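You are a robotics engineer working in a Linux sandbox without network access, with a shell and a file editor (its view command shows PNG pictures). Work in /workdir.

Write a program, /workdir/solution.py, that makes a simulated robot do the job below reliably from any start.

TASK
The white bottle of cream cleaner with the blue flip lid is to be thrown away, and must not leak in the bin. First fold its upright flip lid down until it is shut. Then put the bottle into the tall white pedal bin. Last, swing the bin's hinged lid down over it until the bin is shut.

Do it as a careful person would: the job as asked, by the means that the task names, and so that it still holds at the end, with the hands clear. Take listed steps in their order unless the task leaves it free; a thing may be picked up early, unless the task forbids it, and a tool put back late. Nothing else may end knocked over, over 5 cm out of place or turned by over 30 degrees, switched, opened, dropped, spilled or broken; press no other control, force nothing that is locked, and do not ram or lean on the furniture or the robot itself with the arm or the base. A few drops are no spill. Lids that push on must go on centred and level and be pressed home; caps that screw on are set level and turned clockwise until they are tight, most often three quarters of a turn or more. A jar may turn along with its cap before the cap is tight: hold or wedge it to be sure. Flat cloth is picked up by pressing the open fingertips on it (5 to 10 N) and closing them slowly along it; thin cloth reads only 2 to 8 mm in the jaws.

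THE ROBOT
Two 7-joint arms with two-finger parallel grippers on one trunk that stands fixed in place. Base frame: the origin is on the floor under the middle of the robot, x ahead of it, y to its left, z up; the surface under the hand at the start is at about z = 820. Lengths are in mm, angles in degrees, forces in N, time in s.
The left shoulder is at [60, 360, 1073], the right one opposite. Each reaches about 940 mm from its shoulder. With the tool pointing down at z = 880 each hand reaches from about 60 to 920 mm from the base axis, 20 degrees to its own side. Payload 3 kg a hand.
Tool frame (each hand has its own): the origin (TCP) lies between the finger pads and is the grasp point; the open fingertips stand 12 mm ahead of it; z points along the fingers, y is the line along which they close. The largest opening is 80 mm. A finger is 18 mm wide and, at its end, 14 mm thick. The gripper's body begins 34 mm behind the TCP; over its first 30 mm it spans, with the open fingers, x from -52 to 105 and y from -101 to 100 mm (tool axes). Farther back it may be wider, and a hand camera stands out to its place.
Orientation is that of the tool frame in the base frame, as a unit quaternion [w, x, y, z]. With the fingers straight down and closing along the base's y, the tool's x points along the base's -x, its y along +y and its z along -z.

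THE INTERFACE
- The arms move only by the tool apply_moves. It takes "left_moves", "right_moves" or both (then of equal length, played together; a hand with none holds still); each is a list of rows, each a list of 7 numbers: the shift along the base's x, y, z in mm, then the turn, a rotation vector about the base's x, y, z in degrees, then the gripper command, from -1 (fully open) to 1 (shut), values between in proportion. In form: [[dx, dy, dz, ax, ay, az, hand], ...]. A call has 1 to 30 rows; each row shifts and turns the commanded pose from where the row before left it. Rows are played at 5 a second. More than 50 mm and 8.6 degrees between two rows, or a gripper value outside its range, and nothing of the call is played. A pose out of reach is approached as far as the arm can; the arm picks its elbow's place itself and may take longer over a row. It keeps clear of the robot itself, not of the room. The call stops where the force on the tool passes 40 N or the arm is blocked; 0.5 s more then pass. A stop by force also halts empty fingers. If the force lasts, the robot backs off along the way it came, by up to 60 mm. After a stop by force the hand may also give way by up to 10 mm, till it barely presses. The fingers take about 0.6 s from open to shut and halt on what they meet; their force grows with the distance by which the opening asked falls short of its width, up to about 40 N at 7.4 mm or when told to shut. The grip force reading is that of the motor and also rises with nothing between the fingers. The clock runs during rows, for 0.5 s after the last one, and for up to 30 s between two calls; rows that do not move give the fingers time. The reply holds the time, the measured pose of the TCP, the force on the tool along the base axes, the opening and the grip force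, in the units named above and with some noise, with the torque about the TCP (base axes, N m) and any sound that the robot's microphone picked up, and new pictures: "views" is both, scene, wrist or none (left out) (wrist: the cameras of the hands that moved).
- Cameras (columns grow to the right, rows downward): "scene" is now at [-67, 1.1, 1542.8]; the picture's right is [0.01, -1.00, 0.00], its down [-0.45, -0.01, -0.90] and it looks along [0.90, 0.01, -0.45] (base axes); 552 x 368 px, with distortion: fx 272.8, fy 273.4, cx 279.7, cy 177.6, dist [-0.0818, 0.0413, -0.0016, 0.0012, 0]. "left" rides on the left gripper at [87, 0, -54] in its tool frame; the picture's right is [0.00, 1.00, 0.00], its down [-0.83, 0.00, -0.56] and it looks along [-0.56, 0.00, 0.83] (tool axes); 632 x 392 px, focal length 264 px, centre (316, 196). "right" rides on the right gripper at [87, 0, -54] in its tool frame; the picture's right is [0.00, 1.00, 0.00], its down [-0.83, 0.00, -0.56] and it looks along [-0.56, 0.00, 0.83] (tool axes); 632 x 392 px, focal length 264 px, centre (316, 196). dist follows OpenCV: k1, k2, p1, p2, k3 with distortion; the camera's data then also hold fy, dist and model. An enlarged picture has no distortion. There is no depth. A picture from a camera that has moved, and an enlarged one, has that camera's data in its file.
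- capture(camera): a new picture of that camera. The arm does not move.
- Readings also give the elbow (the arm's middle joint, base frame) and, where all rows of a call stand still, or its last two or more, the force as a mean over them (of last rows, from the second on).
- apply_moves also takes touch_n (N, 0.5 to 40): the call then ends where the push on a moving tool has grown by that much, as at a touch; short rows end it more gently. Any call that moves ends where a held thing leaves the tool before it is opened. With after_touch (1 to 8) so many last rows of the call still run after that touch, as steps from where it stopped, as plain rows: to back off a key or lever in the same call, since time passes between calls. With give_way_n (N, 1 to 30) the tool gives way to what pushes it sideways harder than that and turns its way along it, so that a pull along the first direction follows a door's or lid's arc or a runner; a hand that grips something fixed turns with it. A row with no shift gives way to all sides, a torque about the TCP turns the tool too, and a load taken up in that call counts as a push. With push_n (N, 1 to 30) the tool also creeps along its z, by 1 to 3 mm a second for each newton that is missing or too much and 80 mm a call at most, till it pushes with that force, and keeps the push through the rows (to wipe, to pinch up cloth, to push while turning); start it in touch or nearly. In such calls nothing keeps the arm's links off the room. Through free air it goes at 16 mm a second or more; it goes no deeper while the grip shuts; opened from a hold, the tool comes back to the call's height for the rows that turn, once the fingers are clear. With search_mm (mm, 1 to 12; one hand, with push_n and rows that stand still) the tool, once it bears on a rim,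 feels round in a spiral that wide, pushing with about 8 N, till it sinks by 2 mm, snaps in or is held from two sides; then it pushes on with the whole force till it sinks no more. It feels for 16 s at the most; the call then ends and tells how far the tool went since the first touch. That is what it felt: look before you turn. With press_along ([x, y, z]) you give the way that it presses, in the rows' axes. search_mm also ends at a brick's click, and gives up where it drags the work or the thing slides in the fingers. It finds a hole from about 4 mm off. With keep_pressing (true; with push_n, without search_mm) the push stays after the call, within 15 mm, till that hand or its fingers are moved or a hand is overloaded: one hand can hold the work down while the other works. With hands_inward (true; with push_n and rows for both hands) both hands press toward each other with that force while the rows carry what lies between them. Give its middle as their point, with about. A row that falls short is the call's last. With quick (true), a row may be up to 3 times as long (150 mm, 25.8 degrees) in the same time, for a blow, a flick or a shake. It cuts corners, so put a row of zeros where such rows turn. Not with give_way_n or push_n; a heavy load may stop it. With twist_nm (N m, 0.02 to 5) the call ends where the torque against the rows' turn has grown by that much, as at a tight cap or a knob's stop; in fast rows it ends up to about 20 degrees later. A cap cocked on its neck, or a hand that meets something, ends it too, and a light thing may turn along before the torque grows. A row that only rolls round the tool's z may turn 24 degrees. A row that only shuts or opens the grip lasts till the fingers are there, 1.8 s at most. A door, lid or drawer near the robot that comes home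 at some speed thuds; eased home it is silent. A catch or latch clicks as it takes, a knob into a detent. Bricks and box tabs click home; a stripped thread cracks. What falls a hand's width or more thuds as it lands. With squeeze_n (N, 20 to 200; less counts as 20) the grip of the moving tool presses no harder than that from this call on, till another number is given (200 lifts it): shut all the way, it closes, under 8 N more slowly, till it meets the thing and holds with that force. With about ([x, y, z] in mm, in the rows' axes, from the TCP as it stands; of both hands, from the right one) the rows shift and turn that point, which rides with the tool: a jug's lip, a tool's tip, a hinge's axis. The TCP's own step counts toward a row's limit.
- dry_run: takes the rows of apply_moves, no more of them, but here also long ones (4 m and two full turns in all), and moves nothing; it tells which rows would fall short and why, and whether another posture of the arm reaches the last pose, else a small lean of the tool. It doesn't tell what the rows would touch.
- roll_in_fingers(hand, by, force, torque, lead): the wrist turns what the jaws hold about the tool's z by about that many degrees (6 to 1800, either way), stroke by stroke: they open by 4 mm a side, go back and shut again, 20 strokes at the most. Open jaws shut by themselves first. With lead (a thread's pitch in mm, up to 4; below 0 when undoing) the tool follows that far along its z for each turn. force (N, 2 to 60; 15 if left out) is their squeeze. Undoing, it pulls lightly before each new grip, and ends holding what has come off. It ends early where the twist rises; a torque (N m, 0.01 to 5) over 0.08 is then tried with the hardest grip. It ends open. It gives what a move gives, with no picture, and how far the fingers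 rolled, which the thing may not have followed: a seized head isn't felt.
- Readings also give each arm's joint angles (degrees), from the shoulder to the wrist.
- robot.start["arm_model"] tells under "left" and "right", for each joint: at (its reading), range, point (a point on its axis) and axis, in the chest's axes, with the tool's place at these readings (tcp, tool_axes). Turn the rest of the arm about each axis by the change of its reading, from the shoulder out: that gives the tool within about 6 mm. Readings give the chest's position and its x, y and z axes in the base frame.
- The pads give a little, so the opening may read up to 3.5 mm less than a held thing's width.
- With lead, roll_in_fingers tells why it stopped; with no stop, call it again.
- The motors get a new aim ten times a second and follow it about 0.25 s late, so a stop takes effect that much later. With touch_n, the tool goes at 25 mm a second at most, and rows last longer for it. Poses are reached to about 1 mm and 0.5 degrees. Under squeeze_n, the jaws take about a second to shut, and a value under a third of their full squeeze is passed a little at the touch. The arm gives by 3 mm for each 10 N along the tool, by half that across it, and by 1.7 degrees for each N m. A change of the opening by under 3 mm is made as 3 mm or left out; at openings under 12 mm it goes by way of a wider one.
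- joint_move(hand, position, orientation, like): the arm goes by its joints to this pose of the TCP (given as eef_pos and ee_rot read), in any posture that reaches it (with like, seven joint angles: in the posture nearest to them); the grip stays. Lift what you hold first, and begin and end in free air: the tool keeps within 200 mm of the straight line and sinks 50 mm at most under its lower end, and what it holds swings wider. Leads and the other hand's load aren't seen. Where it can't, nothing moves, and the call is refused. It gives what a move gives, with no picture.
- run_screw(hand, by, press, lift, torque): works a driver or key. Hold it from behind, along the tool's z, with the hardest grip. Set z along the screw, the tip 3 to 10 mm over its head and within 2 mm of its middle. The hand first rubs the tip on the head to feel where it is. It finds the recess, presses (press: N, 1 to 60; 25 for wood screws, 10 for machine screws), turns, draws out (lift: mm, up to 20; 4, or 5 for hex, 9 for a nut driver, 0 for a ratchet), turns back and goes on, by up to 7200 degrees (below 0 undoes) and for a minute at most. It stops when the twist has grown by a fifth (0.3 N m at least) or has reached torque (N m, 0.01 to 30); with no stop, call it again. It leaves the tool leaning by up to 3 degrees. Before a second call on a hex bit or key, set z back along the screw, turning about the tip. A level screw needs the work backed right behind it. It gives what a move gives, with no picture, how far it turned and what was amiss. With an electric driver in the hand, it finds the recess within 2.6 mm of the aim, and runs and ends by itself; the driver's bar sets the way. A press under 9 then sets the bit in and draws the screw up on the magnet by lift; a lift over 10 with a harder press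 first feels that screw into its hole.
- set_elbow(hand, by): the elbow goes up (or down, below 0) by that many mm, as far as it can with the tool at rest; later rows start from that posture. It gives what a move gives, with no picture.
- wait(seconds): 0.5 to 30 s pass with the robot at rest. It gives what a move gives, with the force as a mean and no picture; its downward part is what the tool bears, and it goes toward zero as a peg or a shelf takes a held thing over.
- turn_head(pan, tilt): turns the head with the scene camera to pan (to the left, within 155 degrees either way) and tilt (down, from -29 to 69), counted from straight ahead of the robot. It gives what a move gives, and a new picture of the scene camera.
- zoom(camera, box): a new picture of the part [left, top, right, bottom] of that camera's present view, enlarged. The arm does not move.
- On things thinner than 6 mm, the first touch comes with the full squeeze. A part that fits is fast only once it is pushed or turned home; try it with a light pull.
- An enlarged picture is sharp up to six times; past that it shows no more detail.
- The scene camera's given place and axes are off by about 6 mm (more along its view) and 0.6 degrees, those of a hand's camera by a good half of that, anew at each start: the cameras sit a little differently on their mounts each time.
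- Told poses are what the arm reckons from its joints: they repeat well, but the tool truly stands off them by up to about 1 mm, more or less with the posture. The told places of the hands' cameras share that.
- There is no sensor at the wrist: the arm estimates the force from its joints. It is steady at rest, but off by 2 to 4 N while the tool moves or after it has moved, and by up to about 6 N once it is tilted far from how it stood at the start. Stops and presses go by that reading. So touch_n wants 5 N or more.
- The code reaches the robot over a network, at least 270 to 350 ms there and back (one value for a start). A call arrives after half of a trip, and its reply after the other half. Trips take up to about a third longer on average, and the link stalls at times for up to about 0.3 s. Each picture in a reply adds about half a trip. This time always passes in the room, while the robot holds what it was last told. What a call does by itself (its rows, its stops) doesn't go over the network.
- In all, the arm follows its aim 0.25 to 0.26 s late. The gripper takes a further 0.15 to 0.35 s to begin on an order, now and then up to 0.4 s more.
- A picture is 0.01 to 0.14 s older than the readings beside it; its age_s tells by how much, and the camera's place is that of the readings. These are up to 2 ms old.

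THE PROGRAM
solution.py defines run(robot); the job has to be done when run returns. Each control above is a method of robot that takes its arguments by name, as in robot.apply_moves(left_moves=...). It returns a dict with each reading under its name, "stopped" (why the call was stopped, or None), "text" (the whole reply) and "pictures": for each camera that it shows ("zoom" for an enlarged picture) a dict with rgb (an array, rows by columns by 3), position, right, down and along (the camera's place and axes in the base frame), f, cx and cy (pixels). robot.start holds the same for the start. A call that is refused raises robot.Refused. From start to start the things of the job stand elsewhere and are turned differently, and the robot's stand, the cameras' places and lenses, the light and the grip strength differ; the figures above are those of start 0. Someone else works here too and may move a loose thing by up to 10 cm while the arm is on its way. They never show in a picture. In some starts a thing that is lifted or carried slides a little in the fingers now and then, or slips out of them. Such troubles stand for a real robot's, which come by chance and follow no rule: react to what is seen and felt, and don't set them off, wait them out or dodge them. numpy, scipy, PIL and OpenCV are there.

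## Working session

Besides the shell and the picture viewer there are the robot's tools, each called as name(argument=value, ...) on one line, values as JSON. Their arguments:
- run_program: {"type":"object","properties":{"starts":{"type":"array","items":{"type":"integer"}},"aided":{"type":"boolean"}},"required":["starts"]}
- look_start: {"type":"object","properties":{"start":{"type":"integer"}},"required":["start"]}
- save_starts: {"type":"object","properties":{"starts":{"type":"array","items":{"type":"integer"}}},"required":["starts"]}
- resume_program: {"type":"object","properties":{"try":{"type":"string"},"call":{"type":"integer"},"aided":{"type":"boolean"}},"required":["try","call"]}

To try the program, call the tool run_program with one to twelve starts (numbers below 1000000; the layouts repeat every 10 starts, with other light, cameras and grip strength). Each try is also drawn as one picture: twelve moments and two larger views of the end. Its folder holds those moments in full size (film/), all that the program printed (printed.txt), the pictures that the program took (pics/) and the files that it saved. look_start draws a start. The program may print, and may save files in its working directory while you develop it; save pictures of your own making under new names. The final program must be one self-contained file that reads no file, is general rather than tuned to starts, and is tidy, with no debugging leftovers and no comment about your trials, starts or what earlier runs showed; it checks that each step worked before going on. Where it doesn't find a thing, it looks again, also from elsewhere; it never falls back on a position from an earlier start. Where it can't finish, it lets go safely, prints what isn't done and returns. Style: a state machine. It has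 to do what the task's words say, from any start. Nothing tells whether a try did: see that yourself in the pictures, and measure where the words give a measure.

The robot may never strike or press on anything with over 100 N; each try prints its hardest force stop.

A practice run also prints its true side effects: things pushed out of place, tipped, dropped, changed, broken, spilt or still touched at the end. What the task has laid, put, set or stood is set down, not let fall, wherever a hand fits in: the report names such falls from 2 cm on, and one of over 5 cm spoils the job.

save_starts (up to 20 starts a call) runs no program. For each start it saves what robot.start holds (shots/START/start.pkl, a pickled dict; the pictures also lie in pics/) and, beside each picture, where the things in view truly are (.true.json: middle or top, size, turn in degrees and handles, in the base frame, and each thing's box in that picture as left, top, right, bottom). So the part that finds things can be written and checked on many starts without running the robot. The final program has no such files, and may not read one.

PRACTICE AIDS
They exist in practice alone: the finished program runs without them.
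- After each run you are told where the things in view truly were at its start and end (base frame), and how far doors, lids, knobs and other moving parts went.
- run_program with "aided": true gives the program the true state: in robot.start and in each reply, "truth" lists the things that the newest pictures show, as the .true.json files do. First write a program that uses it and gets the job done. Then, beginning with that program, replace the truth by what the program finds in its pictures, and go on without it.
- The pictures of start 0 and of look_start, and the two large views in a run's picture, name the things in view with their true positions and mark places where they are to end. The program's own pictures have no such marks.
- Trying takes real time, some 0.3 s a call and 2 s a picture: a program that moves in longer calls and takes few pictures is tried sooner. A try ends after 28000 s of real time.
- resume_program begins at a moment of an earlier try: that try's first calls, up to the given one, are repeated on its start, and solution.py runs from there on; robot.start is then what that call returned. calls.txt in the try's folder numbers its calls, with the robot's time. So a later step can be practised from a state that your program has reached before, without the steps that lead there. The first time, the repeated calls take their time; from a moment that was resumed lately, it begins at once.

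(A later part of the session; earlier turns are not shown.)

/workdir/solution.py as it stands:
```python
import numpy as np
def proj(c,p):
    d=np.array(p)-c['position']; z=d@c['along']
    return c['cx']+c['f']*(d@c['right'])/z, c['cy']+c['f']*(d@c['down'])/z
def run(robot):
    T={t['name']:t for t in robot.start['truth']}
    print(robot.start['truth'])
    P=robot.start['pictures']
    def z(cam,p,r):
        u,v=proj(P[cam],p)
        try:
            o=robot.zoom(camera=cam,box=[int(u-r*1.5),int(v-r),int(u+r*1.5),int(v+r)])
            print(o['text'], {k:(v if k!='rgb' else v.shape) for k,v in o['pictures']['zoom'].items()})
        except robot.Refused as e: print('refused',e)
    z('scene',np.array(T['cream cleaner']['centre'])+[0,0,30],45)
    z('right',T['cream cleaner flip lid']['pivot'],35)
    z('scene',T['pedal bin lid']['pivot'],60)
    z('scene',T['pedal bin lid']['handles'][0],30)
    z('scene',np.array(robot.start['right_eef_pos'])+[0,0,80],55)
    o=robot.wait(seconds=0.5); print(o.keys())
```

run_program(starts=[2,7], aided=true)

```text
start 2: the program ran to its end; ended at 4 s after 6 calls; force stops 0; side effects: none; picture: runs/002_start2/film.png
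truly, at the start (base frame, mm): cream cleaner flip lid middle [420.0, -313.0, 1046.0], turned to 100.0 degrees (shut 0.0, open 150.0); cream cleaner middle [429.0, -287.0, 923.0], turned 161.0 degrees; pedal bin middle [500.0, 140.0, 992.0], turned -90.0 degrees; pedal bin lid middle [648.0, 140.0, 1294.0], turned to 94.0 degrees (shut 0.0, open 94.0); spice jar middle [875.0, 253.0, 1620.0], turned -82.0 degrees; kettle lid middle [881.0, 545.0, 1035.0], turned to -0.0 degrees (shut 0.0, open 82.0)
truly, at the end (base frame, mm): cream cleaner flip lid middle [420.0, -313.0, 1046.0], turned to 100.0 degrees (shut 0.0, open 150.0); cream cleaner middle [429.0, -287.0, 923.0], turned 161.0 degrees; pedal bin middle [500.0, 140.0, 992.0], turned -90.0 degrees; pedal bin lid middle [648.0, 140.0, 1294.0], turned to 94.0 degrees (shut 0.0, open 94.0); spice jar middle [875.0, 253.0, 1620.0], turned -82.0 degrees; kettle lid middle [881.0, 545.0, 1035.0], turned to -0.0 degrees (shut 0.0, open 82.0)
truly, parts that move: cream cleaner flip lid turns from 0 (shut) to 150 (open) degrees: 100 at the start, 100 to 100 on the way, 100 at the end; pedal bin lid turns from 0 (shut) to 94 (open) degrees: 94 at the start, 94 to 94 on the way, 94 at the end; kettle lid turns from 0 (shut) to 82 (open) degrees: -0 at the start, -0 to -0 on the way, -0 at the end
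], 'size': [80.0, 46.0, 205.0], 'yaw': 161.0, 'tilt': 0, 'foot_top_z': [820.0, 1025.0]}, {'name': 'pedal bin', 'centre': [500.0, 140.0, 992.0], 'size': [250.0, 250.0, 345.0], 'yaw': -90.0, 'tilt': 0, 'foot_top_z': [820.0, 1165.0]}, {'name': 'pedal bin lid', 'centre': [648.0, 140.0, 1294.0], 'handles': [[645.0, 140.0, 1430.0]], 'moves': 'turns', 'axis': [0.0, 1.0, 0.0], 'pivot': [625.0, 140.0, 1169.0], 'now': 94.0, 'shut_open': [0.0, 94.0]}, {'name': 'spice jar', 'centre': [875.0, 253.0, 1620.0], 'size': [43.0, 43.0, 100.0], 'yaw': -82.0, 'tilt': 0, 'foot_top_z': [1570.0, 1670.0]}, {'name': 'kettle lid', 'centre': [881.0, 545.0, 1035.0], 'handles': [[880.0, 561.0, 1058.0]], 'moves': 'turns', 'axis': [1.0, 0.0, 0.0], 'pivot': [880.0, 486.0, 1035.0], 'now': -0.0, 'shut_open': [0.0, 82.0]}]
3.88 times; it has an f, cx and cy of its own {'position': array([ -68.8,    6.8, 1536.8]), 'right': array([ 0.071 , -0.9975,  0.    ]), 'down': array([-0.4978, -0.0355, -0.8665]), 'along': array([ 0.8644,  0.0616, -0.4991]), 'f': 1037.9, 'cx': -223.9, 'cy': -219.8, 'age_s': 0.031, 'rgb': (372, 552, 3)}
refused -106 is not a number from 0 to 392
3.02 times; it has an f, cx and cy of its own {'position': array([ -68.7,    6.8, 1536.8]), 'right': array([ 0.071 , -0.9975,  0.    ]), 'down': array([-0.4978, -0.0355, -0.8665]), 'along': array([ 0.8644,  0.0616, -0.4991]), 'f': 807.3, 'cx': 365.6, 'cy': 221.5, 'age_s': 0.034, 'rgb': (372, 552, 3)}
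5.96 times; it has an f, cx and cy of its own {'position': array([ -68.7,    6.8, 1536.8]), 'right': array([ 0.071 , -0.9975,  0.    ]), 'down': array([-0.4978, -0.0355, -0.8665]), 'along': array([ 0.8644,  0.0616, -0.4991]), 'f': 1595.0, 'cx': 476.2, 'cy': 824.1, 'age_s': 0.053, 'rgb': (372, 552, 3)}
3.17 times; it has an f, cx and cy of its own {'position': array([ -68.7,    6.8, 1536.8]), 'right': array([ 0.071 , -0.9975,  0.    ]), 'down': array([-0.4978, -0.0355, -0.8665]), 'along': array([ 0.8644,  0.0616, -0.4991]), 'f': 848.9, 'cx': -314.9, 'cy': 438.9, 'age_s': 0.029, 'rgb': (372, 552, 3)}
dict_keys(['stopped', 'text', 't', 'left_eef_pos', 'left_ee_rot', 'left_wrist_force', 'left_mean force', 'left_wrist_torque', 'left_grip_width', 'left_grasp_force', 'left_joint angles', 'left_elbow', 'right_eef_pos', 'right_ee_rot', 'right_wrist_force', 'right_mean force', 'right_wrist_torque', 'right_grip_width', 'right_grasp_force', 'right_joint angles', 'right_elbow', 'chest position', 'chest axes', 'head pan, tilt', 'truth', 'pictures'])

start 7: the program ran to its end; ended at 4 s after 6 calls; force stops 0; side effects: none; picture: runs/002_start7/film.png
truly, at the start (base frame, mm): cream cleaner flip lid middle [459.0, -282.0, 1046.0], turned to 100.0 degrees (shut 0.0, open 150.0); cream cleaner middle [476.0, -260.0, 923.0], turned 142.0 degrees; pedal bin middle [484.0, 119.0, 992.0], turned 176.0 degrees; pedal bin lid middle [475.0, -29.0, 1294.0], turned to 94.0 degrees (shut 0.0, open 94.0)
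truly, at the end (base frame, mm): cream cleaner flip lid middle [459.0, -282.0, 1046.0], turned to 100.0 degrees (shut 0.0, open 150.0); cream cleaner middle [476.0, -260.0, 923.0], turned 142.0 degrees; pedal bin middle [484.0, 119.0, 992.0], turned 176.0 degrees; pedal bin lid middle [475.0, -29.0, 1294.0], turned to 94.0 degrees (shut 0.0, open 94.0)
truly, parts that move: cream cleaner flip lid turns from 0 (shut) to 150 (open) degrees: 100 at the start, 100 to 100 on the way, 100 at the end; pedal bin lid turns from 0 (shut) to 94 (open) degrees: 94 at the start, 94 to 94 on the way, 94 at the end
[{'name': 'cream cleaner flip lid', 'centre': [459.0, -282.0, 1046.0], 'handles': [[459.0, -282.0, 1068.0]], 'moves': 'turns', 'axis': [0.79, -0.61, 0.0], 'pivot': [464.0, -276.0, 1027.0], 'now': 100.0, 'shut_open': [0.0, 150.0]}, {'name': 'cream cleaner', 'centre': [476.0, -260.0, 923.0], 'size': [80.0, 46.0, 205.0], 'yaw': 142.0, 'tilt': 0, 'foot_top_z': [820.0, 1025.0]}, {'name': 'pedal bin', 'centre': [484.0, 119.0, 992.0], 'size': [250.0, 250.0, 345.0], 'yaw': 176.0, 'tilt': 0, 'foot_top_z': [820.0, 1165.0]}, {'name': 'pedal bin lid', 'centre': [475.0, -29.0, 1294.0], 'handles': [[475.0, -26.0, 1430.0]], 'moves': 'turns', 'axis': [1.0, -0.06, 0.0], 'pivot': [476.0, -6.0, 1169.0], 'now': 94.0, 'shut_open': [0.0, 94.0]}]
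3.98 times; it has an f, cx and cy of its own {'position': array([ -71.6,  -11.7, 1529.2]), 'right': array([-0.125 , -0.9922,  0.    ]), 'down': array([-0.563 ,  0.0709, -0.8234]), 'along': array([ 0.8169, -0.1029, -0.5675]), 'f': 881.0, 'cx': 75.4, 'cy': 20.0, 'age_s': 0.026, 'rgb': (372, 552, 3)}
refused -46 is not a number from 0 to 392
3.00 times; it has an f, cx and cy of its own {'position': array([ -71.6,  -11.7, 1529.2]), 'right': array([-0.125 , -0.9922,  0.    ]), 'down': array([-0.5631,  0.0709, -0.8234]), 'along': array([ 0.8169, -0.1029, -0.5675]), 'f': 663.8, 'cx': 356.9, 'cy': 199.8, 'age_s': 0.032, 'rgb': (372, 552, 3)}
5.91 times; it has an f, cx and cy of its own {'position': array([ -71.6,  -11.7, 1529.2]), 'right': array([-0.125 , -0.9922,  0.    ]), 'down': array([-0.5631,  0.0709, -0.8234]), 'along': array([ 0.8169, -0.1029, -0.5675]), 'f': 1307.0, 'cx': 427.1, 'cy': 785.2, 'age_s': 0.031, 'rgb': (372, 552, 3)}
3.22 times; it has an f, cx and cy of its own {'position': array([ -71.6,  -11.7, 1529.2]), 'right': array([-0.125 , -0.9922,  0.    ]), 'down': array([-0.5631,  0.0709, -0.8234]), 'along': array([ 0.8169, -0.1029, -0.5675]), 'f': 712.6, 'cx': -26.7, 'cy': 495.3, 'age_s': 0.053, 'rgb': (372, 552, 3)}
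dict_keys(['stopped', 'text', 't', 'left_eef_pos', 'left_ee_rot', 'left_wrist_force', 'left_mean force', 'left_wrist_torque', 'left_grip_width', 'left_grasp_force', 'left_joint angles', 'left_elbow', 'right_eef_pos', 'right_ee_rot', 'right_wrist_force', 'right_mean force', 'right_wrist_torque', 'right_grip_width', 'right_grasp_force', 'right_joint angles', 'right_elbow', 'chest position', 'chest axes', 'head pan, tilt', 'truth', 'pictures'])
```

```bash
cd /workdir; ls -R runs/002_start2; cat runs/002_start2/calls.txt; cat > mont.py <<'E'
import sys
from PIL import Image, ImageDraw
def mont(files,out,cols=3,w=None):
    ims=[Image.open(f).convert('RGB') for f in files]
    if w: ims=[i.resize((w,int(i.height*w/i.width)),Image.LANCZOS) for i in ims]
    W=max(i.width for i in ims);H=max(i.height for i in ims)
    rows=(len(ims)+cols-1)//cols
    M=Image.new('RGB',(W*cols,H*rows))
    for k,i in enumerate(ims):
        ImageDraw.Draw(i).text((3,3),files[k][-32:],fill=(255,255,0))
        M.paste(i,((k%cols)*W,(k//cols)*H))
    M.save(out)
if __name__=='__main__':
    cols=int(sys.argv[1]); w=int(sys.argv[2]) or None
    mont(sys.argv[3:],'/workdir/m.png',cols,w)
E
python3 mont.py 3 0 runs/002_start2/pics/*zoom*.png runs/002_start7/pics/*zoom*.png
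```

```text
runs/002_start2:
calls.txt
film
film.png
pics
printed.txt
solution.py

runs/002_start2/film:
00_0s.png
01_0s.png
02_0s.png
03_0s.png
04_0s.png
05_0s.png
06_4s.png
07_4s.png
08_4s.png
09_4s.png
10_4s.png
11_4s.png

runs/002_start2/pics:
000_left.json
000_left.png
000_right.json
000_right.png
000_scene.json
000_scene.png
001_zoom.json
001_zoom.png
002_zoom.json
002_zoom.png
003_zoom.json
003_zoom.png
004_zoom.json
004_zoom.png
1 0.2 s zoom
2 1.2 s zoom
3 1.7 s zoom
4 2.4 s zoom
5 4.0 s wait
```

View /workdir/m.png

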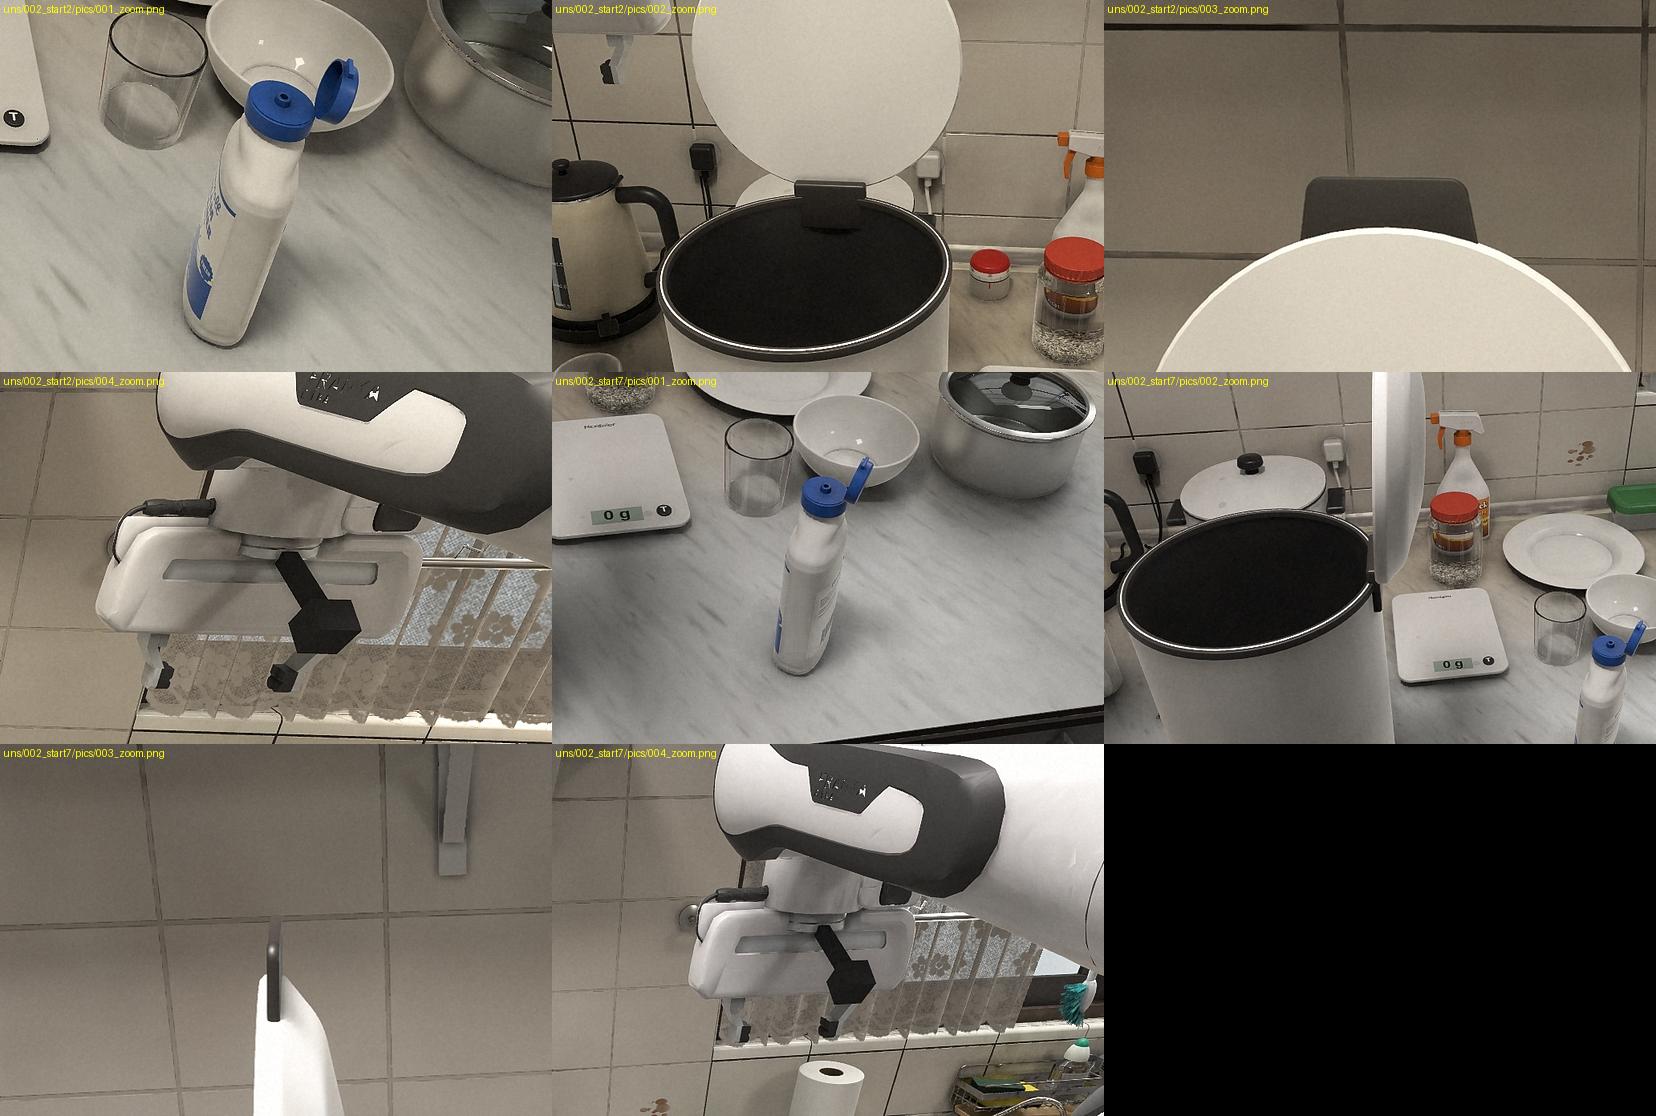

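```bash
mkdir -p /workdir/dev; cd /workdir/dev; cat > xlib.py <<'E'
import numpy as np
from scipy.spatial.transform import Rotation as Rot
np.set_printoptions(precision=1,suppress=True,linewidth=160)
Z=np.array([0,0,1.])
def unit(v):
    v=np.asarray(v,float); return v/np.linalg.norm(v)
def q2R(q): return Rot.from_quat([q[1],q[2],q[3],q[0]]).as_matrix()
def R2q(R):
    q=Rot.from_matrix(R).as_quat(); return [float(q[3]),float(q[0]),float(q[1]),float(q[2])]
def rot(axis,deg): return Rot.from_rotvec(unit(axis)*np.radians(deg)).as_matrix()
def frame(z,x):
    z=unit(z); x=unit(np.asarray(x,float)-z*(z@x)); return np.c_[x,np.cross(z,x),z]
def proj(c,p):
    d=np.array(p)-c['position']; z=d@c['along']
    return c['cx']+c['f']*(d@c['right'])/z, c['cy']+c['f']*(d@c['down'])/z
class X:
    def __init__(s,robot):
        s.r=robot; s.last=robot.start; s.g={h:1-robot.start[h+'_grip_width']/40 for h in('left','right')}
        s.g={h:float(np.clip(v,-1,1)) for h,v in s.g.items()}
        s.T={}; s.pics={}; s.note(robot.start)
    def note(s,o):
        if 'left_eef_pos' in o: s.last=o
        for t in o.get('truth',[]) or []: s.T[t['name']]=t
        s.pics.update(o.get('pictures') or {})
        return o
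    def pose(s,h): return np.array(s.last[h+'_eef_pos'],float),q2R(s.last[h+'_ee_rot'])
    def rows(s,h,way,g,step=45,turn=8):
        p,R=s.pose(h); rows=[]
        for w in way:
            p1=np.array(w[0],float); R1=w[1] if w[1] is not None else R
            rv=Rot.from_matrix(R1@R.T).as_rotvec(degrees=True)
            n=max(1,int(np.ceil(max(np.linalg.norm(p1-p)/step,np.linalg.norm(rv)/turn))))
            rows+=[[float(v) for v in list((p1-p)/n)+list(rv/n)]+[g]]*n
            p,R=p1,R1
        return rows
    def go(s,h,way,g=None,step=45,turn=8,views='none',tag='',**kw):
        if g is not None: s.g[h]=g
        rows=s.rows(h,way,s.g[h],step,turn)
        for i in range(0,len(rows),30):
            k=dict(kw)
            if views!='none' and i+30>=len(rows): k['views']=views
            o=s.note(s.r.apply_moves(**{h+'_moves':rows[i:i+30]},**k))
            if o['stopped']: break
        s.show(h,o,tag,way[-1][0]); return o
    def show(s,h,o,tag='',aim=None):
        extra=[l for l in o['text'].split('\n') if not l.startswith(('left_','right_','chest','head','t:'))]
        print(f"[{o['t']:.1f}] {tag} {h} p",np.array(o[h+'_eef_pos']),'err',None if aim is None else np.array(o[h+'_eef_pos'])-aim,'F',o[h+'_wrist_force'],'w',o[h+'_grip_width'],o[h+'_grasp_force'],'q',np.round(o[h+'_joint angles']).astype(int).tolist(),'|',o['stopped'],extra)
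    def grip(s,h,g,n=1,**kw):
        s.g[h]=g; o=s.note(s.r.apply_moves(**{h+'_moves':[[0,0,0,0,0,0,g]]*n},**kw)); s.show(h,o,'grip'); return o
    def zoom(s,cam,p,r):
        c=s.pics[cam]; u,v=proj(c,p); H,W=c['rgb'].shape[:2]
        u=np.clip(u,1.5*r,W-1.5*r); v=np.clip(v,r,H-r)
        return s.note(s.r.zoom(camera=cam,box=[int(u-r*1.5),int(v-r),int(u+r*1.5),int(v+r)]))
    def cap(s,cam): return s.note(s.r.capture(camera=cam))
    def truth(s,*names):
        for n in names:
            t=s.T.get(n,{}); print('    truth',n,{k:t[k] for k in('centre','now','yaw','tilt','foot_top_z') if k in t})
E
cat > e1.py <<'E'
def run(robot):
    x=X(robot); h='right'
    fl=x.T['cream cleaner flip lid']; b=np.array(x.T['cream cleaner']['centre'])
    P=np.array(fl['pivot']); u=unit([b[0]-P[0],b[1]-P[1],0])
    R=frame(-Z,[-1,0,0])
    x.go(h,[(np.array([b[0]-20,b[1],1140]),R)],views='wrist',g=-1)
    x.zoom(h,P,60)
    fl=x.T['cream cleaner flip lid']; b=np.array(x.T['cream cleaner']['centre'])
    P=np.array(fl['pivot']); u=unit([b[0]-P[0],b[1]-P[1],0]); a=np.cross(u,Z)
    if a[0]>0:a=-a
    R=frame(-Z,a)
    # y along u ; half thickness 14 ; tip 12 ahead
    def tcp(uu,zz): return P+u*(uu-14)+Z*(zz+12)
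    x.go(h,[(tcp(-30,70),R),(tcp(-30,28),R)],g=1,views='wrist')
    x.truth('cream cleaner flip lid','cream cleaner')
    for uu,zz in [(-10,28),(0,28),(10,28),(20,26),(30,20),(36,15)]:
        x.go(h,[(tcp(uu,zz),R)],step=4,views='wrist')
        x.truth('cream cleaner flip lid','cream cleaner')
    for k in range(8):
        o=x.go(h,[(tcp(38,15-1.5*(k+1)),R)],step=4,views='wrist' if k%2 else 'none')
        x.truth('cream cleaner flip lid','cream cleaner')
        if o[h+'_wrist_force'][2]>30: break
    x.go(h,[(tcp(38,70),R)],g=-1,views='wrist')
    x.zoom(h,P,60); x.zoom('scene',P,25)
    x.truth('cream cleaner flip lid','cream cleaner')
E
cat > mk.sh <<'E'
#!/bin/bash
cd /workdir/dev; cat "$@" > /workdir/solution.py
E
chmod +x mk.sh; ./mk.sh xlib.py e1.py
```

```text
(no output)
```

run_program(starts=[2], aided=true)

```text
start 2: the program ran to its end; ended at 28 s after 20 calls; force stops 0; side effects: none; picture: runs/003_start2/film.png
truly, at the start (base frame, mm): cream cleaner flip lid middle [420.0, -313.0, 1046.0], turned to 100.0 degrees (shut 0.0, open 150.0); cream cleaner middle [429.0, -287.0, 923.0], turned 161.0 degrees; pedal bin middle [500.0, 140.0, 992.0], turned -90.0 degrees; pedal bin lid middle [648.0, 140.0, 1294.0], turned to 94.0 degrees (shut 0.0, open 94.0); spice jar middle [875.0, 253.0, 1620.0], turned -82.0 degrees; kettle lid middle [881.0, 545.0, 1035.0], turned to -0.0 degrees (shut 0.0, open 82.0)
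truly, at the end (base frame, mm): cream cleaner flip lid middle [429.0, -287.0, 1030.0], turned to -0.0 degrees (shut 0.0, open 150.0); cream cleaner middle [429.0, -287.0, 923.0], turned 161.0 degrees; pedal bin middle [500.0, 140.0, 992.0], turned -90.0 degrees; pedal bin lid middle [648.0, 140.0, 1294.0], turned to 94.0 degrees (shut 0.0, open 94.0); tumbler middle [600.0, -270.0, 866.0], turned -90.0 degrees; kitchen scale tare button middle [574.0, -155.0, 839.0], slid to -0.0 (shut 0.0, open 2.0); cereal bowl middle [630.0, -400.0, 854.0], turned -90.0 degrees; kitchen scale middle [660.0, -100.0, 829.0], turned -90.0 degrees; saucepan lid middle [632.0, -600.0, 935.0], turned 0.0 degrees; spice jar middle [875.0, 253.0, 1620.0], turned -82.0 degrees; kettle lid middle [881.0, 545.0, 1035.0], turned to -0.0 degrees (shut 0.0, open 82.0)
truly, parts that move: cream cleaner flip lid turns from 0 (shut) to 150 (open) degrees: 100 at the start, -0 to 100 on the way, -0 at the end; pedal bin lid turns from 0 (shut) to 94 (open) degrees: 94 at the start, 94 to 94 on the way, 94 at the end; kettle lid turns from 0 (shut) to 82 (open) degrees: -0 at the start, -0 to -0 on the way, -0 at the end; kitchen scale tare button slides from 0 (shut) to 2 (open) mm: -0 at the start, -0 to -0 on the way, -0 at the end
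-287.0, 1030.0], 'now': -0.0}
    truth cream cleaner {'centre': [429.0, -287.0, 923.0], 'yaw': 160.0, 'tilt': 0, 'foot_top_z': [820.0, 1025.0]}
[20.0]  right p [ 431.3 -283.8 1047.7] err [ 1.  -0.3 -0.3] F [1.5, 0.3, 1.4] w 0.0 16.3 q [1, -29, 10, 151, 5, 58, 28] | None ["right joints allow a turn about the tool's z of: [140.0, -290.0]"]
    truth cream cleaner flip lid {'centre': [429.0, -287.0, 1030.0], 'now': -0.0}
    truth cream cleaner {'centre': [429.0, -287.0, 923.0], 'yaw': 160.0, 'tilt': 0, 'foot_top_z': [820.0, 1025.0]}
[21.3]  right p [ 430.1 -282.8 1047.5] err [-0.2  0.7  1. ] F [1.6, 0.7, 2.7] w 0.0 16.6 q [1, -29, 10, 151, 6, 58, 27] | None ["right joints allow a turn about the tool's z of: [140.0, -290.0]"]
    truth cream cleaner flip lid {'centre': [429.0, -287.0, 1030.0], 'now': -0.0}
    truth cream cleaner {'centre': [429.0, -287.0, 923.0], 'yaw': 160.0, 'tilt': 0, 'foot_top_z': [820.0, 1025.0]}
[22.4]  right p [ 430.3 -283.4 1047.5] err [0.  0.1 2.5] F [0.9, 1.7, 7.5] w 0.0 16.6 q [1, -29, 10, 151, 6, 58, 27] | None ["right joints allow a turn about the tool's z of: [140.0, -290.0]"]
    truth cream cleaner flip lid {'centre': [429.0, -287.0, 1030.0], 'now': -0.0}
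    truth cream cleaner {'centre': [429.0, -287.0, 923.0], 'yaw': 160.0, 'tilt': 0, 'foot_top_z': [820.0, 1026.0]}
[23.9]  right p [ 430.3 -282.8 1047.6] err [0.  0.7 4.1] F [1.0, 1.9, 15.0] w 0.0 16.0 q [1, -29, 10, 151, 6, 58, 27] | None ["right joints allow a turn about the tool's z of: [140.0, -290.0]"]
    truth cream cleaner flip lid {'centre': [429.0, -287.0, 1030.0], 'now': -0.0}
    truth cream cleaner {'centre': [429.0, -287.0, 923.0], 'yaw': 161.0, 'tilt': 0, 'foot_top_z': [820.0, 1025.0]}
[25.2]  right p [ 431.  -283.3 1047.5] err [0.7 0.2 5.5] F [-2.3, 3.2, 28.3] w 0.0 16.7 q [1, -29, 10, 151, 6, 58, 27] | None ["right joints allow a turn about the tool's z of: [130.0, -290.0]"]
    truth cream cleaner flip lid {'centre': [430.0, -287.0, 1030.0], 'now': -0.0}
    truth cream cleaner {'centre': [429.0, -287.0, 923.0], 'yaw': 161.0, 'tilt': 0, 'foot_top_z': [820.0, 1026.0]}
[26.6]  right p [ 429.1 -284.4 1096.1] err [ -1.2  -0.9 -12.9] F [0.4, 0.0, -1.3] w 80.0 0.0 q [1, -32, 9, 146, 5, 66, 27] | None ["right joints allow a turn about the tool's z of: [140.0, -300.0]"]
    truth cream cleaner flip lid {'centre': [429.0, -287.0, 1030.0], 'now': -0.0}
    truth cream cleaner {'centre': [429.0, -287.0, 923.0], 'yaw': 161.0, 'tilt': 0, 'foot_top_z': [820.0, 1025.0]}
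```

```bash
cd /workdir; cat runs/003_start2/printed.txt | sed 's/"right joints allow[^"]*"//' | cut -c1-200 | grep -v "truth cream cleaner {" | head -32; ls runs/003_start2/pics/*.png; python3 mont.py 3 0 runs/003_start2/pics/00[1-9]*.png runs/003_start2/pics/01[4-9]*.png
```

```text
[1.9]  right p [ 408.7 -287.1 1139.8] err [-0.3 -0.1 -0.2] F [2.1, 1.9, 1.4] w 80.0 0.1 q [6, -37, 5, 143, 3, 74, 9] | None []
[5.0]  right p [ 406.9 -346.8 1067.1] err [0.1 0.5 0.1] F [1.4, -0.3, 0.9] w 0.0 16.5 q [-2, -36, 4, 153, 3, 63, 20] | None []
    truth cream cleaner flip lid {'centre': [420.0, -313.0, 1046.0], 'now': 100.0}
[7.0]  right p [ 413.5 -328.7 1066.9] err [-0.2 -0.2 -0.1] F [-1.0, -0.9, 1.6] w 0.0 15.6 q [-1, -35, 6, 152, 4, 62, 22] | None []
    truth cream cleaner flip lid {'centre': [421.0, -311.0, 1047.0], 'now': 94.0}
[8.7]  right p [ 417.2 -318.7 1067.4] err [0.  0.4 0.4] F [-1.0, -0.3, 0.5] w 0.0 16.6 q [0, -34, 7, 152, 4, 62, 23] | None []
    truth cream cleaner flip lid {'centre': [423.0, -304.0, 1047.0], 'now': 73.7}
[10.3]  right p [ 420.5 -309.9 1067. ] err [-0.1 -0.1  0. ] F [-0.1, -1.3, 0.8] w 0.0 16.4 q [0, -33, 7, 151, 4, 62, 24] | None []
    truth cream cleaner flip lid {'centre': [425.0, -298.0, 1045.0], 'now': 55.0}
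[12.0]  right p [ 424.8 -300.1 1065.3] err [0.7 0.3 0.3] F [0.7, 0.0, 0.8] w 0.0 16.3 q [1, -32, 8, 150, 5, 61, 25] | None []
    truth cream cleaner flip lid {'centre': [427.0, -293.0, 1042.0], 'now': 38.5}
[13.7]  right p [ 427.1 -291.6 1058.4] err [-0.4 -0.6 -0.6] F [0.1, 0.5, 1.0] w 0.0 16.2 q [1, -31, 9, 150, 5, 60, 26] | None []
    truth cream cleaner flip lid {'centre': [428.0, -289.0, 1037.0], 'now': 20.1}
[15.4]  right p [ 429.3 -285.2 1053.9] err [-0.3  0.2 -0.1] F [0.5, -0.6, 1.9] w 0.0 17.1 q [1, -30, 10, 150, 6, 59, 27] | None []
    truth cream cleaner flip lid {'centre': [429.0, -288.0, 1034.0], 'now': 10.0}
[16.6]  right p [ 430.4 -283.  1052.8] err [0.1 0.5 0.3] F [0.9, -0.3, 1.8] w 0.0 16.1 q [1, -29, 10, 150, 6, 59, 27] | None []
    truth cream cleaner flip lid {'centre': [429.0, -287.0, 1033.0], 'now': 7.8}
[17.7]  right p [ 430.1 -284.2 1050.7] err [-0.2 -0.7 -0.3] F [1.2, 0.4, 1.6] w 0.0 16.1 q [1, -29, 10, 150, 6, 58, 27] | None [, 'heard: click']
    truth cream cleaner flip lid {'centre': [429.0, -287.0, 1030.0], 'now': -0.0}
[18.9]  right p [ 430.2 -283.2 1049.8] err [-0.1  0.3  0.3] F [1.5, 0.2, 1.3] w 0.0 16.4 q [2, -29, 10, 151, 6, 58, 27] | None []
    truth cream cleaner flip lid {'centre': [429.0, -287.0, 1030.0], 'now': -0.0}
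[20.0]  right p [ 431.3 -283.8 1047.7] err [ 1.  -0.3 -0.3] F [1.5, 0.3, 1.4] w 0.0 16.3 q [1, -29, 10, 151, 5, 58, 28] | None []
    truth cream cleaner flip lid {'centre': [429.0, -287.0, 1030.0], 'now': -0.0}
[21.3]  right p [ 430.1 -282.8 1047.5] err [-0.2  0.7  1. ] F [1.6, 0.7, 2.7] w 0.0 16.6 q [1, -29, 10, 151, 6, 58, 27] | None []
    truth cream cleaner flip lid {'centre': [429.0, -287.0, 1030.0], 'now': -0.0}
[22.4]  right p [ 430.3 -283.4 1047.5] err [0.  0.1 2.5] F [0.9, 1.7, 7.5] w 0.0 16.6 q [1, -29, 10, 151, 6, 58, 27] | None []
    truth cream cleaner flip lid {'centre': [429.0, -287.0, 1030.0], 'now': -0.0}
[23.9]  right p [ 430.3 -282.8 1047.6] err [0.  0.7 4.1] F [1.0, 1.9, 15.0] w 0.0 16.0 q [1, -29, 10, 151, 6, 58, 27] | None []
    truth cream cleaner flip lid {'centre': [429.0, -287.0, 1030.0], 'now': -0.0}
[25.2]  right p [ 431.  -283.3 1047.5] err [0.7 0.2 5.5] F [-2.3, 3.2, 28.3] w 0.0 16.7 q [1, -29, 10, 151, 6, 58, 27] | None []
    truth cream cleaner flip lid {'centre': [430.0, -287.0, 1030.0], 'now': -0.0}
[26.6]  right p [ 429.1 -284.4 1096.1] err [ -1.2  -0.9 -12.9] F [0.4, 0.0, -1.3] w 80.0 0.0 q [1, -32, 9, 146, 5, 66, 27] | None []
runs/003_start2/pics/000_left.png
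runs/003_start2/pics/000_right.png
runs/003_start2/pics/000_scene.png
runs/003_start2/pics/001_right.png
runs/003_start2/pics/002_zoom.png
runs/003_start2/pics/003_right.png
runs/003_start2/pics/004_right.png
runs/003_start2/pics/006_right.png
runs/003_start2/pics/007_right.png
runs/003_start2/pics/008_right.png
runs/003_start2/pics/010_right.png
runs/003_start2/pics/011_right.png
runs/003_start2/pics/013_right.png
runs/003_start2/pics/016_right.png
runs/003_start2/pics/018_right.png
runs/003_start2/pics/021_right.png
runs/003_start2/pics/022_right.png
runs/003_start2/pics/023_zoom.png
runs/003_start2/pics/024_zoom.png
```

View /workdir/m.png

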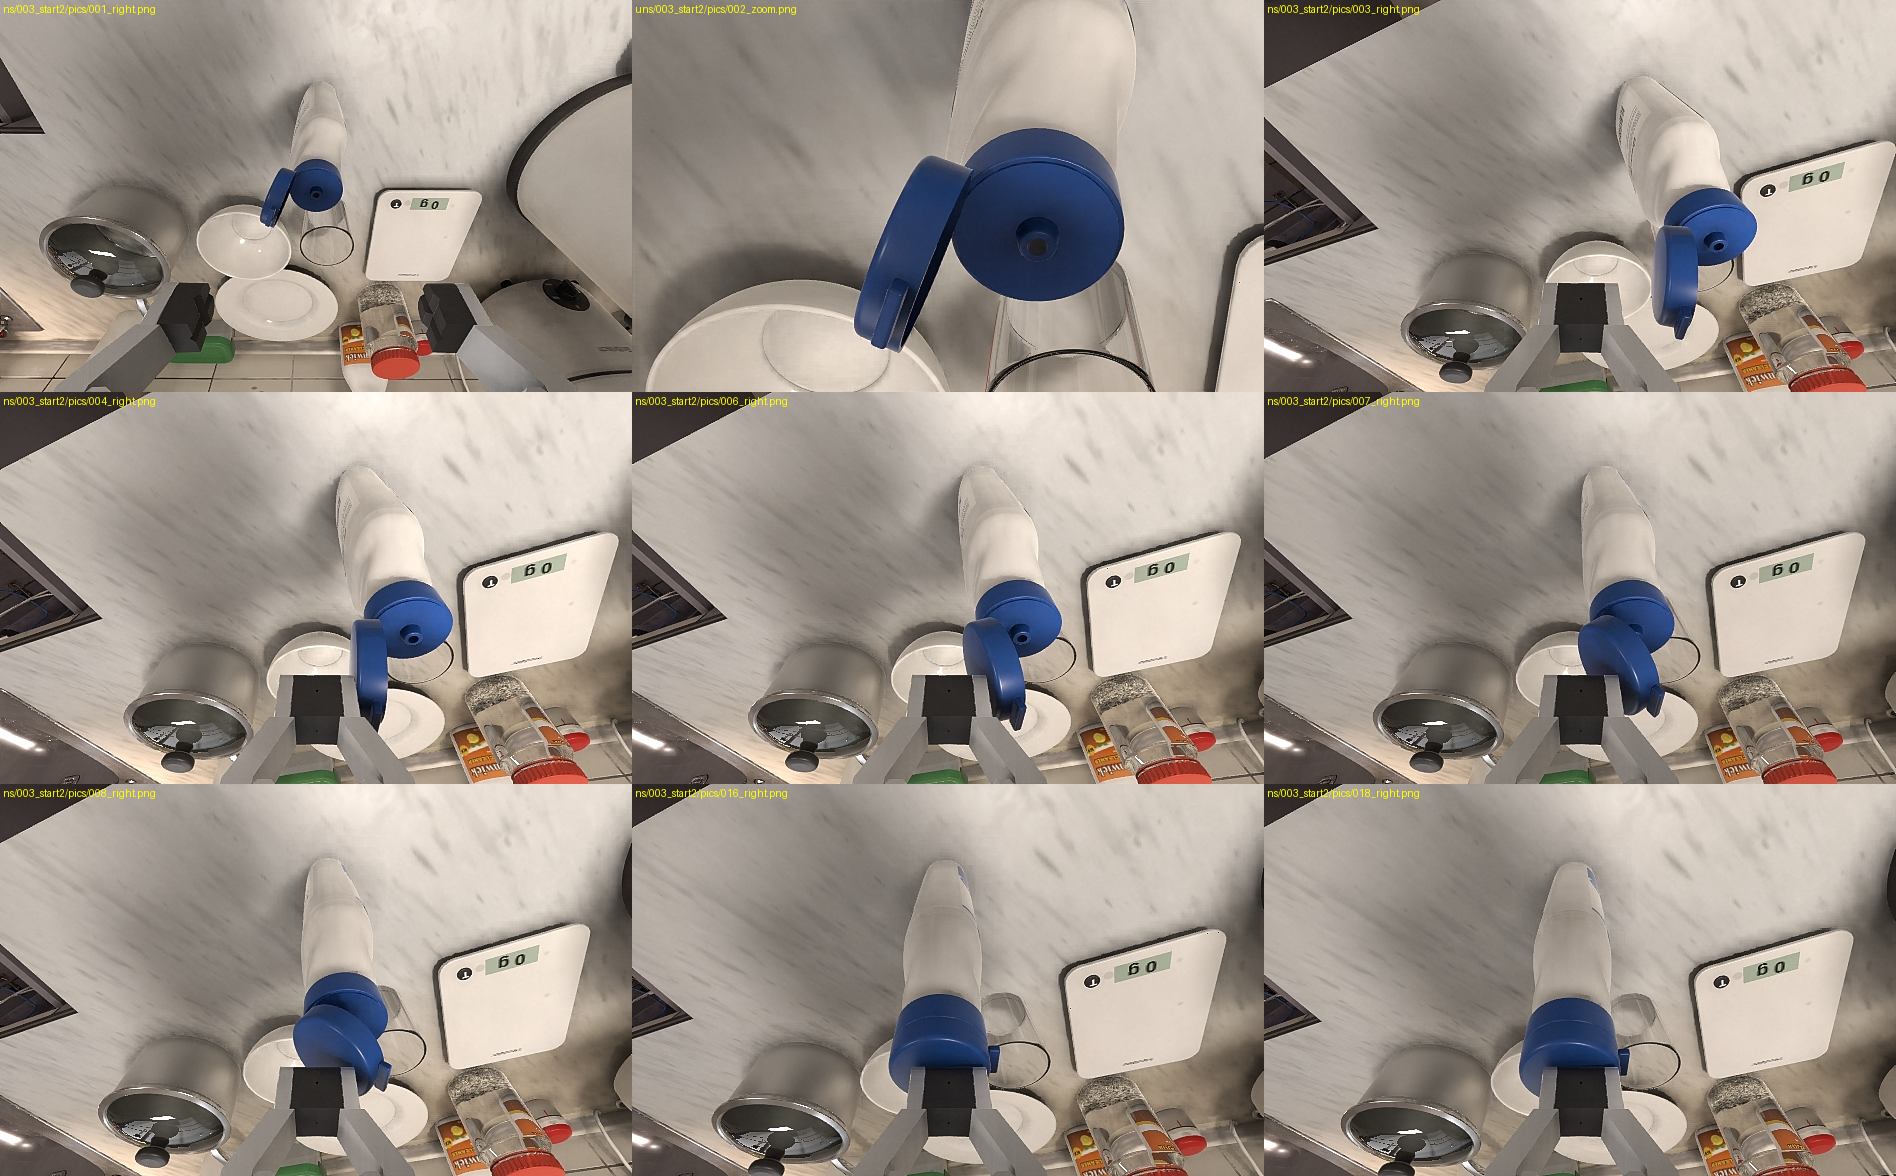

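```bash
cd /workdir/dev; tail -4 ../runs/003_start2/calls.txt; sed -i 's/if not l.startswith((/if not l.startswith(("right joints","left joints",/' xlib.py; cat > e2.py <<'E'
def run(robot):
    x=X(robot); h='right'
    b=np.array([429,-287,0.]); C=np.array([500,140,0.])
    p,R=x.pose(h)
    x.go(h,[(b+Z*1090,R),(b+Z*1018,R)],g=-1,views='wrist')
    x.grip(h,1,squeeze_n=40); x.grip(h,1,n=3)
    o=x.note(robot.wait(seconds=0.5)); print(o['right_mean force'])
    x.go(h,[(b+Z*1060,R)])
    o=x.note(robot.wait(seconds=0.5)); print(o['right_mean force'])
    d=unit(C-[60,-360,0]); s=np.cross(Z,d)
    def T(al): return frame(-Z*np.cos(np.radians(al))+d*np.sin(np.radians(al)),-d)
    def at(al,foot): return (foot-T(al)[:,2]*198,T(al))
    x.go(h,[(b+Z*1300,R),at(50,C-d*200+Z*1230),at(50,C+Z*1230)],views='both')
    x.truth('cream cleaner')
    x.go(h,[at(40,C+d*30+Z*1130),at(25,C+d*50+Z*1040),at(10,C+d*30+Z*980),at(0,C+Z*960)],views='both')
    x.truth('cream cleaner')
    for z in (920,880,850,820):
        o=x.go(h,[at(0,C+Z*z)],touch_n=8,views='both'); x.truth('cream cleaner')
        if o['stopped']: break
E
./mk.sh xlib.py e2.py
```

```text
17 25.2 s apply_moves
18 26.6 s apply_moves
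19 27.2 s zoom
20 27.8 s zoom
```

resume_program(try="003_start2", call=18, aided=true)

```text
start 2: the program ran to its end; ended at 46 s after 9 calls; force stops 1, the hardest at 40 N; side effects: cream cleaner is still touched; cream cleaner lid is still touched; picture: runs/004_start2/film.png
truly, at the start (base frame, mm): cream cleaner flip lid middle [420.0, -313.0, 1046.0], turned to 100.0 degrees (shut 0.0, open 150.0); cream cleaner middle [429.0, -287.0, 923.0], turned 161.0 degrees; pedal bin middle [500.0, 140.0, 992.0], turned -90.0 degrees; pedal bin lid middle [648.0, 140.0, 1294.0], turned to 94.0 degrees (shut 0.0, open 94.0); spice jar middle [875.0, 253.0, 1620.0], turned -82.0 degrees; kettle lid middle [881.0, 545.0, 1035.0], turned to -0.0 degrees (shut 0.0, open 82.0)
truly, at the end (base frame, mm): cream cleaner flip lid middle [470.0, 106.0, 1249.0], turned to 0.1 degrees (shut 0.0, open 150.0); cream cleaner middle [408.0, 33.0, 1199.0], turned -107.0 degrees; pedal bin middle [500.0, 140.0, 992.0], turned -90.0 degrees; pedal bin lid middle [648.0, 140.0, 1294.0], turned to 94.0 degrees (shut 0.0, open 94.0); pedal middle [350.0, 140.0, 859.0], turned to -0.0 degrees (shut 0.0, open 6.0); spice jar middle [875.0, 253.0, 1620.0], turned -82.0 degrees
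truly, parts that move: cream cleaner flip lid turns from 0 (shut) to 150 (open) degrees: 100 at the start, -0 to 100 on the way, 0.1 at the end; pedal bin lid turns from 0 (shut) to 94 (open) degrees: 94 at the start, 94 to 94 on the way, 94 at the end; kettle lid turns from 0 (shut) to 82 (open) degrees: -0 at the start, -0 to -0 on the way, -0 at the end; kitchen scale tare button slides from 0 (shut) to 2 (open) mm: -0 at the start, -0 to -0 on the way, -0 at the end; pedal turns from 0 (shut) to 6 (open) degrees: -0 at the start, -0 to -0 on the way, -0 at the end
[28.3]  right p [ 428.8 -287.1 1018.2] err [-0.2 -0.1  0.2] F [0.4, -0.5, -0.1] w 80.0 0.0 q [1, -27, 10, 154, 6, 53, 27] | None []
[30.2] grip right p [ 428.8 -287.  1018.2] err None F [0.8, -0.1, -0.6] w 39.5 27.2 q [1, -27, 10, 154, 6, 53, 27] | None []
[31.7] grip right p [ 428.8 -287.  1018.2] err None F [0.8, 0.0, -0.5] w 39.5 26.9 q [1, -27, 10, 154, 6, 53, 27] | None []
[0.83, -0.1, -0.53]
[34.3]  right p [ 428.8 -287.6 1059.3] err [-0.2 -0.6 -0.7] F [0.0, 1.3, -7.6] w 39.5 27.2 q [1, -30, 9, 150, 6, 60, 27] | None []
[0.07, 1.15, -7.67]
[41.0]  right p [ 399.    25.5 1357.7] err [-0.8 -0.6  0.4] F [1.2, -0.5, -5.7] w 39.1 27.0 q [28, -32, 16, 127, 18, 35, -12] | None []
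    truth cream cleaner {'centre': [395.0, 21.0, 1261.0], 'yaw': -123.0, 'tilt': 1, 'foot_top_z': [1158.0, 1365.0]}
[43.4]  right p [ 467.8  102.5 1237.5] err [-32.2 -37.5  79.5] F [-0.5, -2.9, -0.5] w 38.8 27.1 q [23, -7, 25, 111, 4, 47, -3] | stopped in row 6 (right hand): the force on the tool passed its limit at 40 N (the readings are from after the stop); the commanded pose is now the measured one ['stops so far: 1, the hardest at 40 N', 'stopped in row 6 (right hand): the force on the tool passed its limit at 40 N (the readings are from after the stop); the commanded pose is now the measured one']
    truth cream cleaner {'centre': [407.0, 33.0, 1198.0], 'yaw': -108.0, 'tilt': 62, 'foot_top_z': [1111.0, 1286.0]}
[45.2]  right p [ 468.5  103.7 1236.7] err [-31.5 -36.3 118.7] F [-0.6, -2.7, 0.4] w 38.8 27.4 q [23, -6, 25, 110, 4, 48, -3] | stopped in row 1 (right hand): the force on the tool changed by as much as was asked; the commanded pose now lies on the row's line, as far along as the tool got ['stops so far: 1, the hardest at 40 N', "stopped in row 1 (right hand): the force on the tool changed by as much as was asked; the commanded pose now lies on the row's line, as far along as the tool got"]
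    truth cream cleaner {'centre': [408.0, 33.0, 1199.0], 'yaw': -107.0, 'tilt': 63, 'foot_top_z': [1113.0, 1285.0]}
```

```bash
cd /workdir/dev; cat > e2.py <<'E'
def run(robot):
    x=X(robot); h='right'
    b=np.array([429,-287,0.]); C=np.array([500,140,0.])
    p,R=x.pose(h)
    x.go(h,[(b+Z*1090,R),(b+Z*1018,R)],g=-1)
    x.grip(h,1); x.grip(h,1,n=3)
    x.go(h,[(b+Z*1060,R)])
    d=unit(C-[60,-360,0]); s=np.cross(Z,d)
    def T(al): return frame(-Z*np.cos(np.radians(al))+d*np.sin(np.radians(al)),-d)
    def at(al,z,off=0): return (C+Z*z+d*off,T(al))
    x.go(h,[(b+Z*1300,R),at(0,1300,-250),at(40,1400,-250),at(40,1400)],views='both')
    x.truth('cream cleaner')
    x.go(h,[at(30,1300),at(0,1230),at(0,1170)],views='both')
    x.truth('cream cleaner')
    for z in (1120,1080,1050,1010):
        o=x.go(h,[at(0,z)],touch_n=8,views='both'); x.truth('cream cleaner')
        if o['stopped']: break
E
sed -i "s/'chest','head','t:'/'chest','head','t:','stopped in'/; s/'|',o\['stopped'\]/'|',(o['stopped'] or '')[:70]/" xlib.py; ./mk.sh xlib.py e2.py
```

```text
(no output)
```

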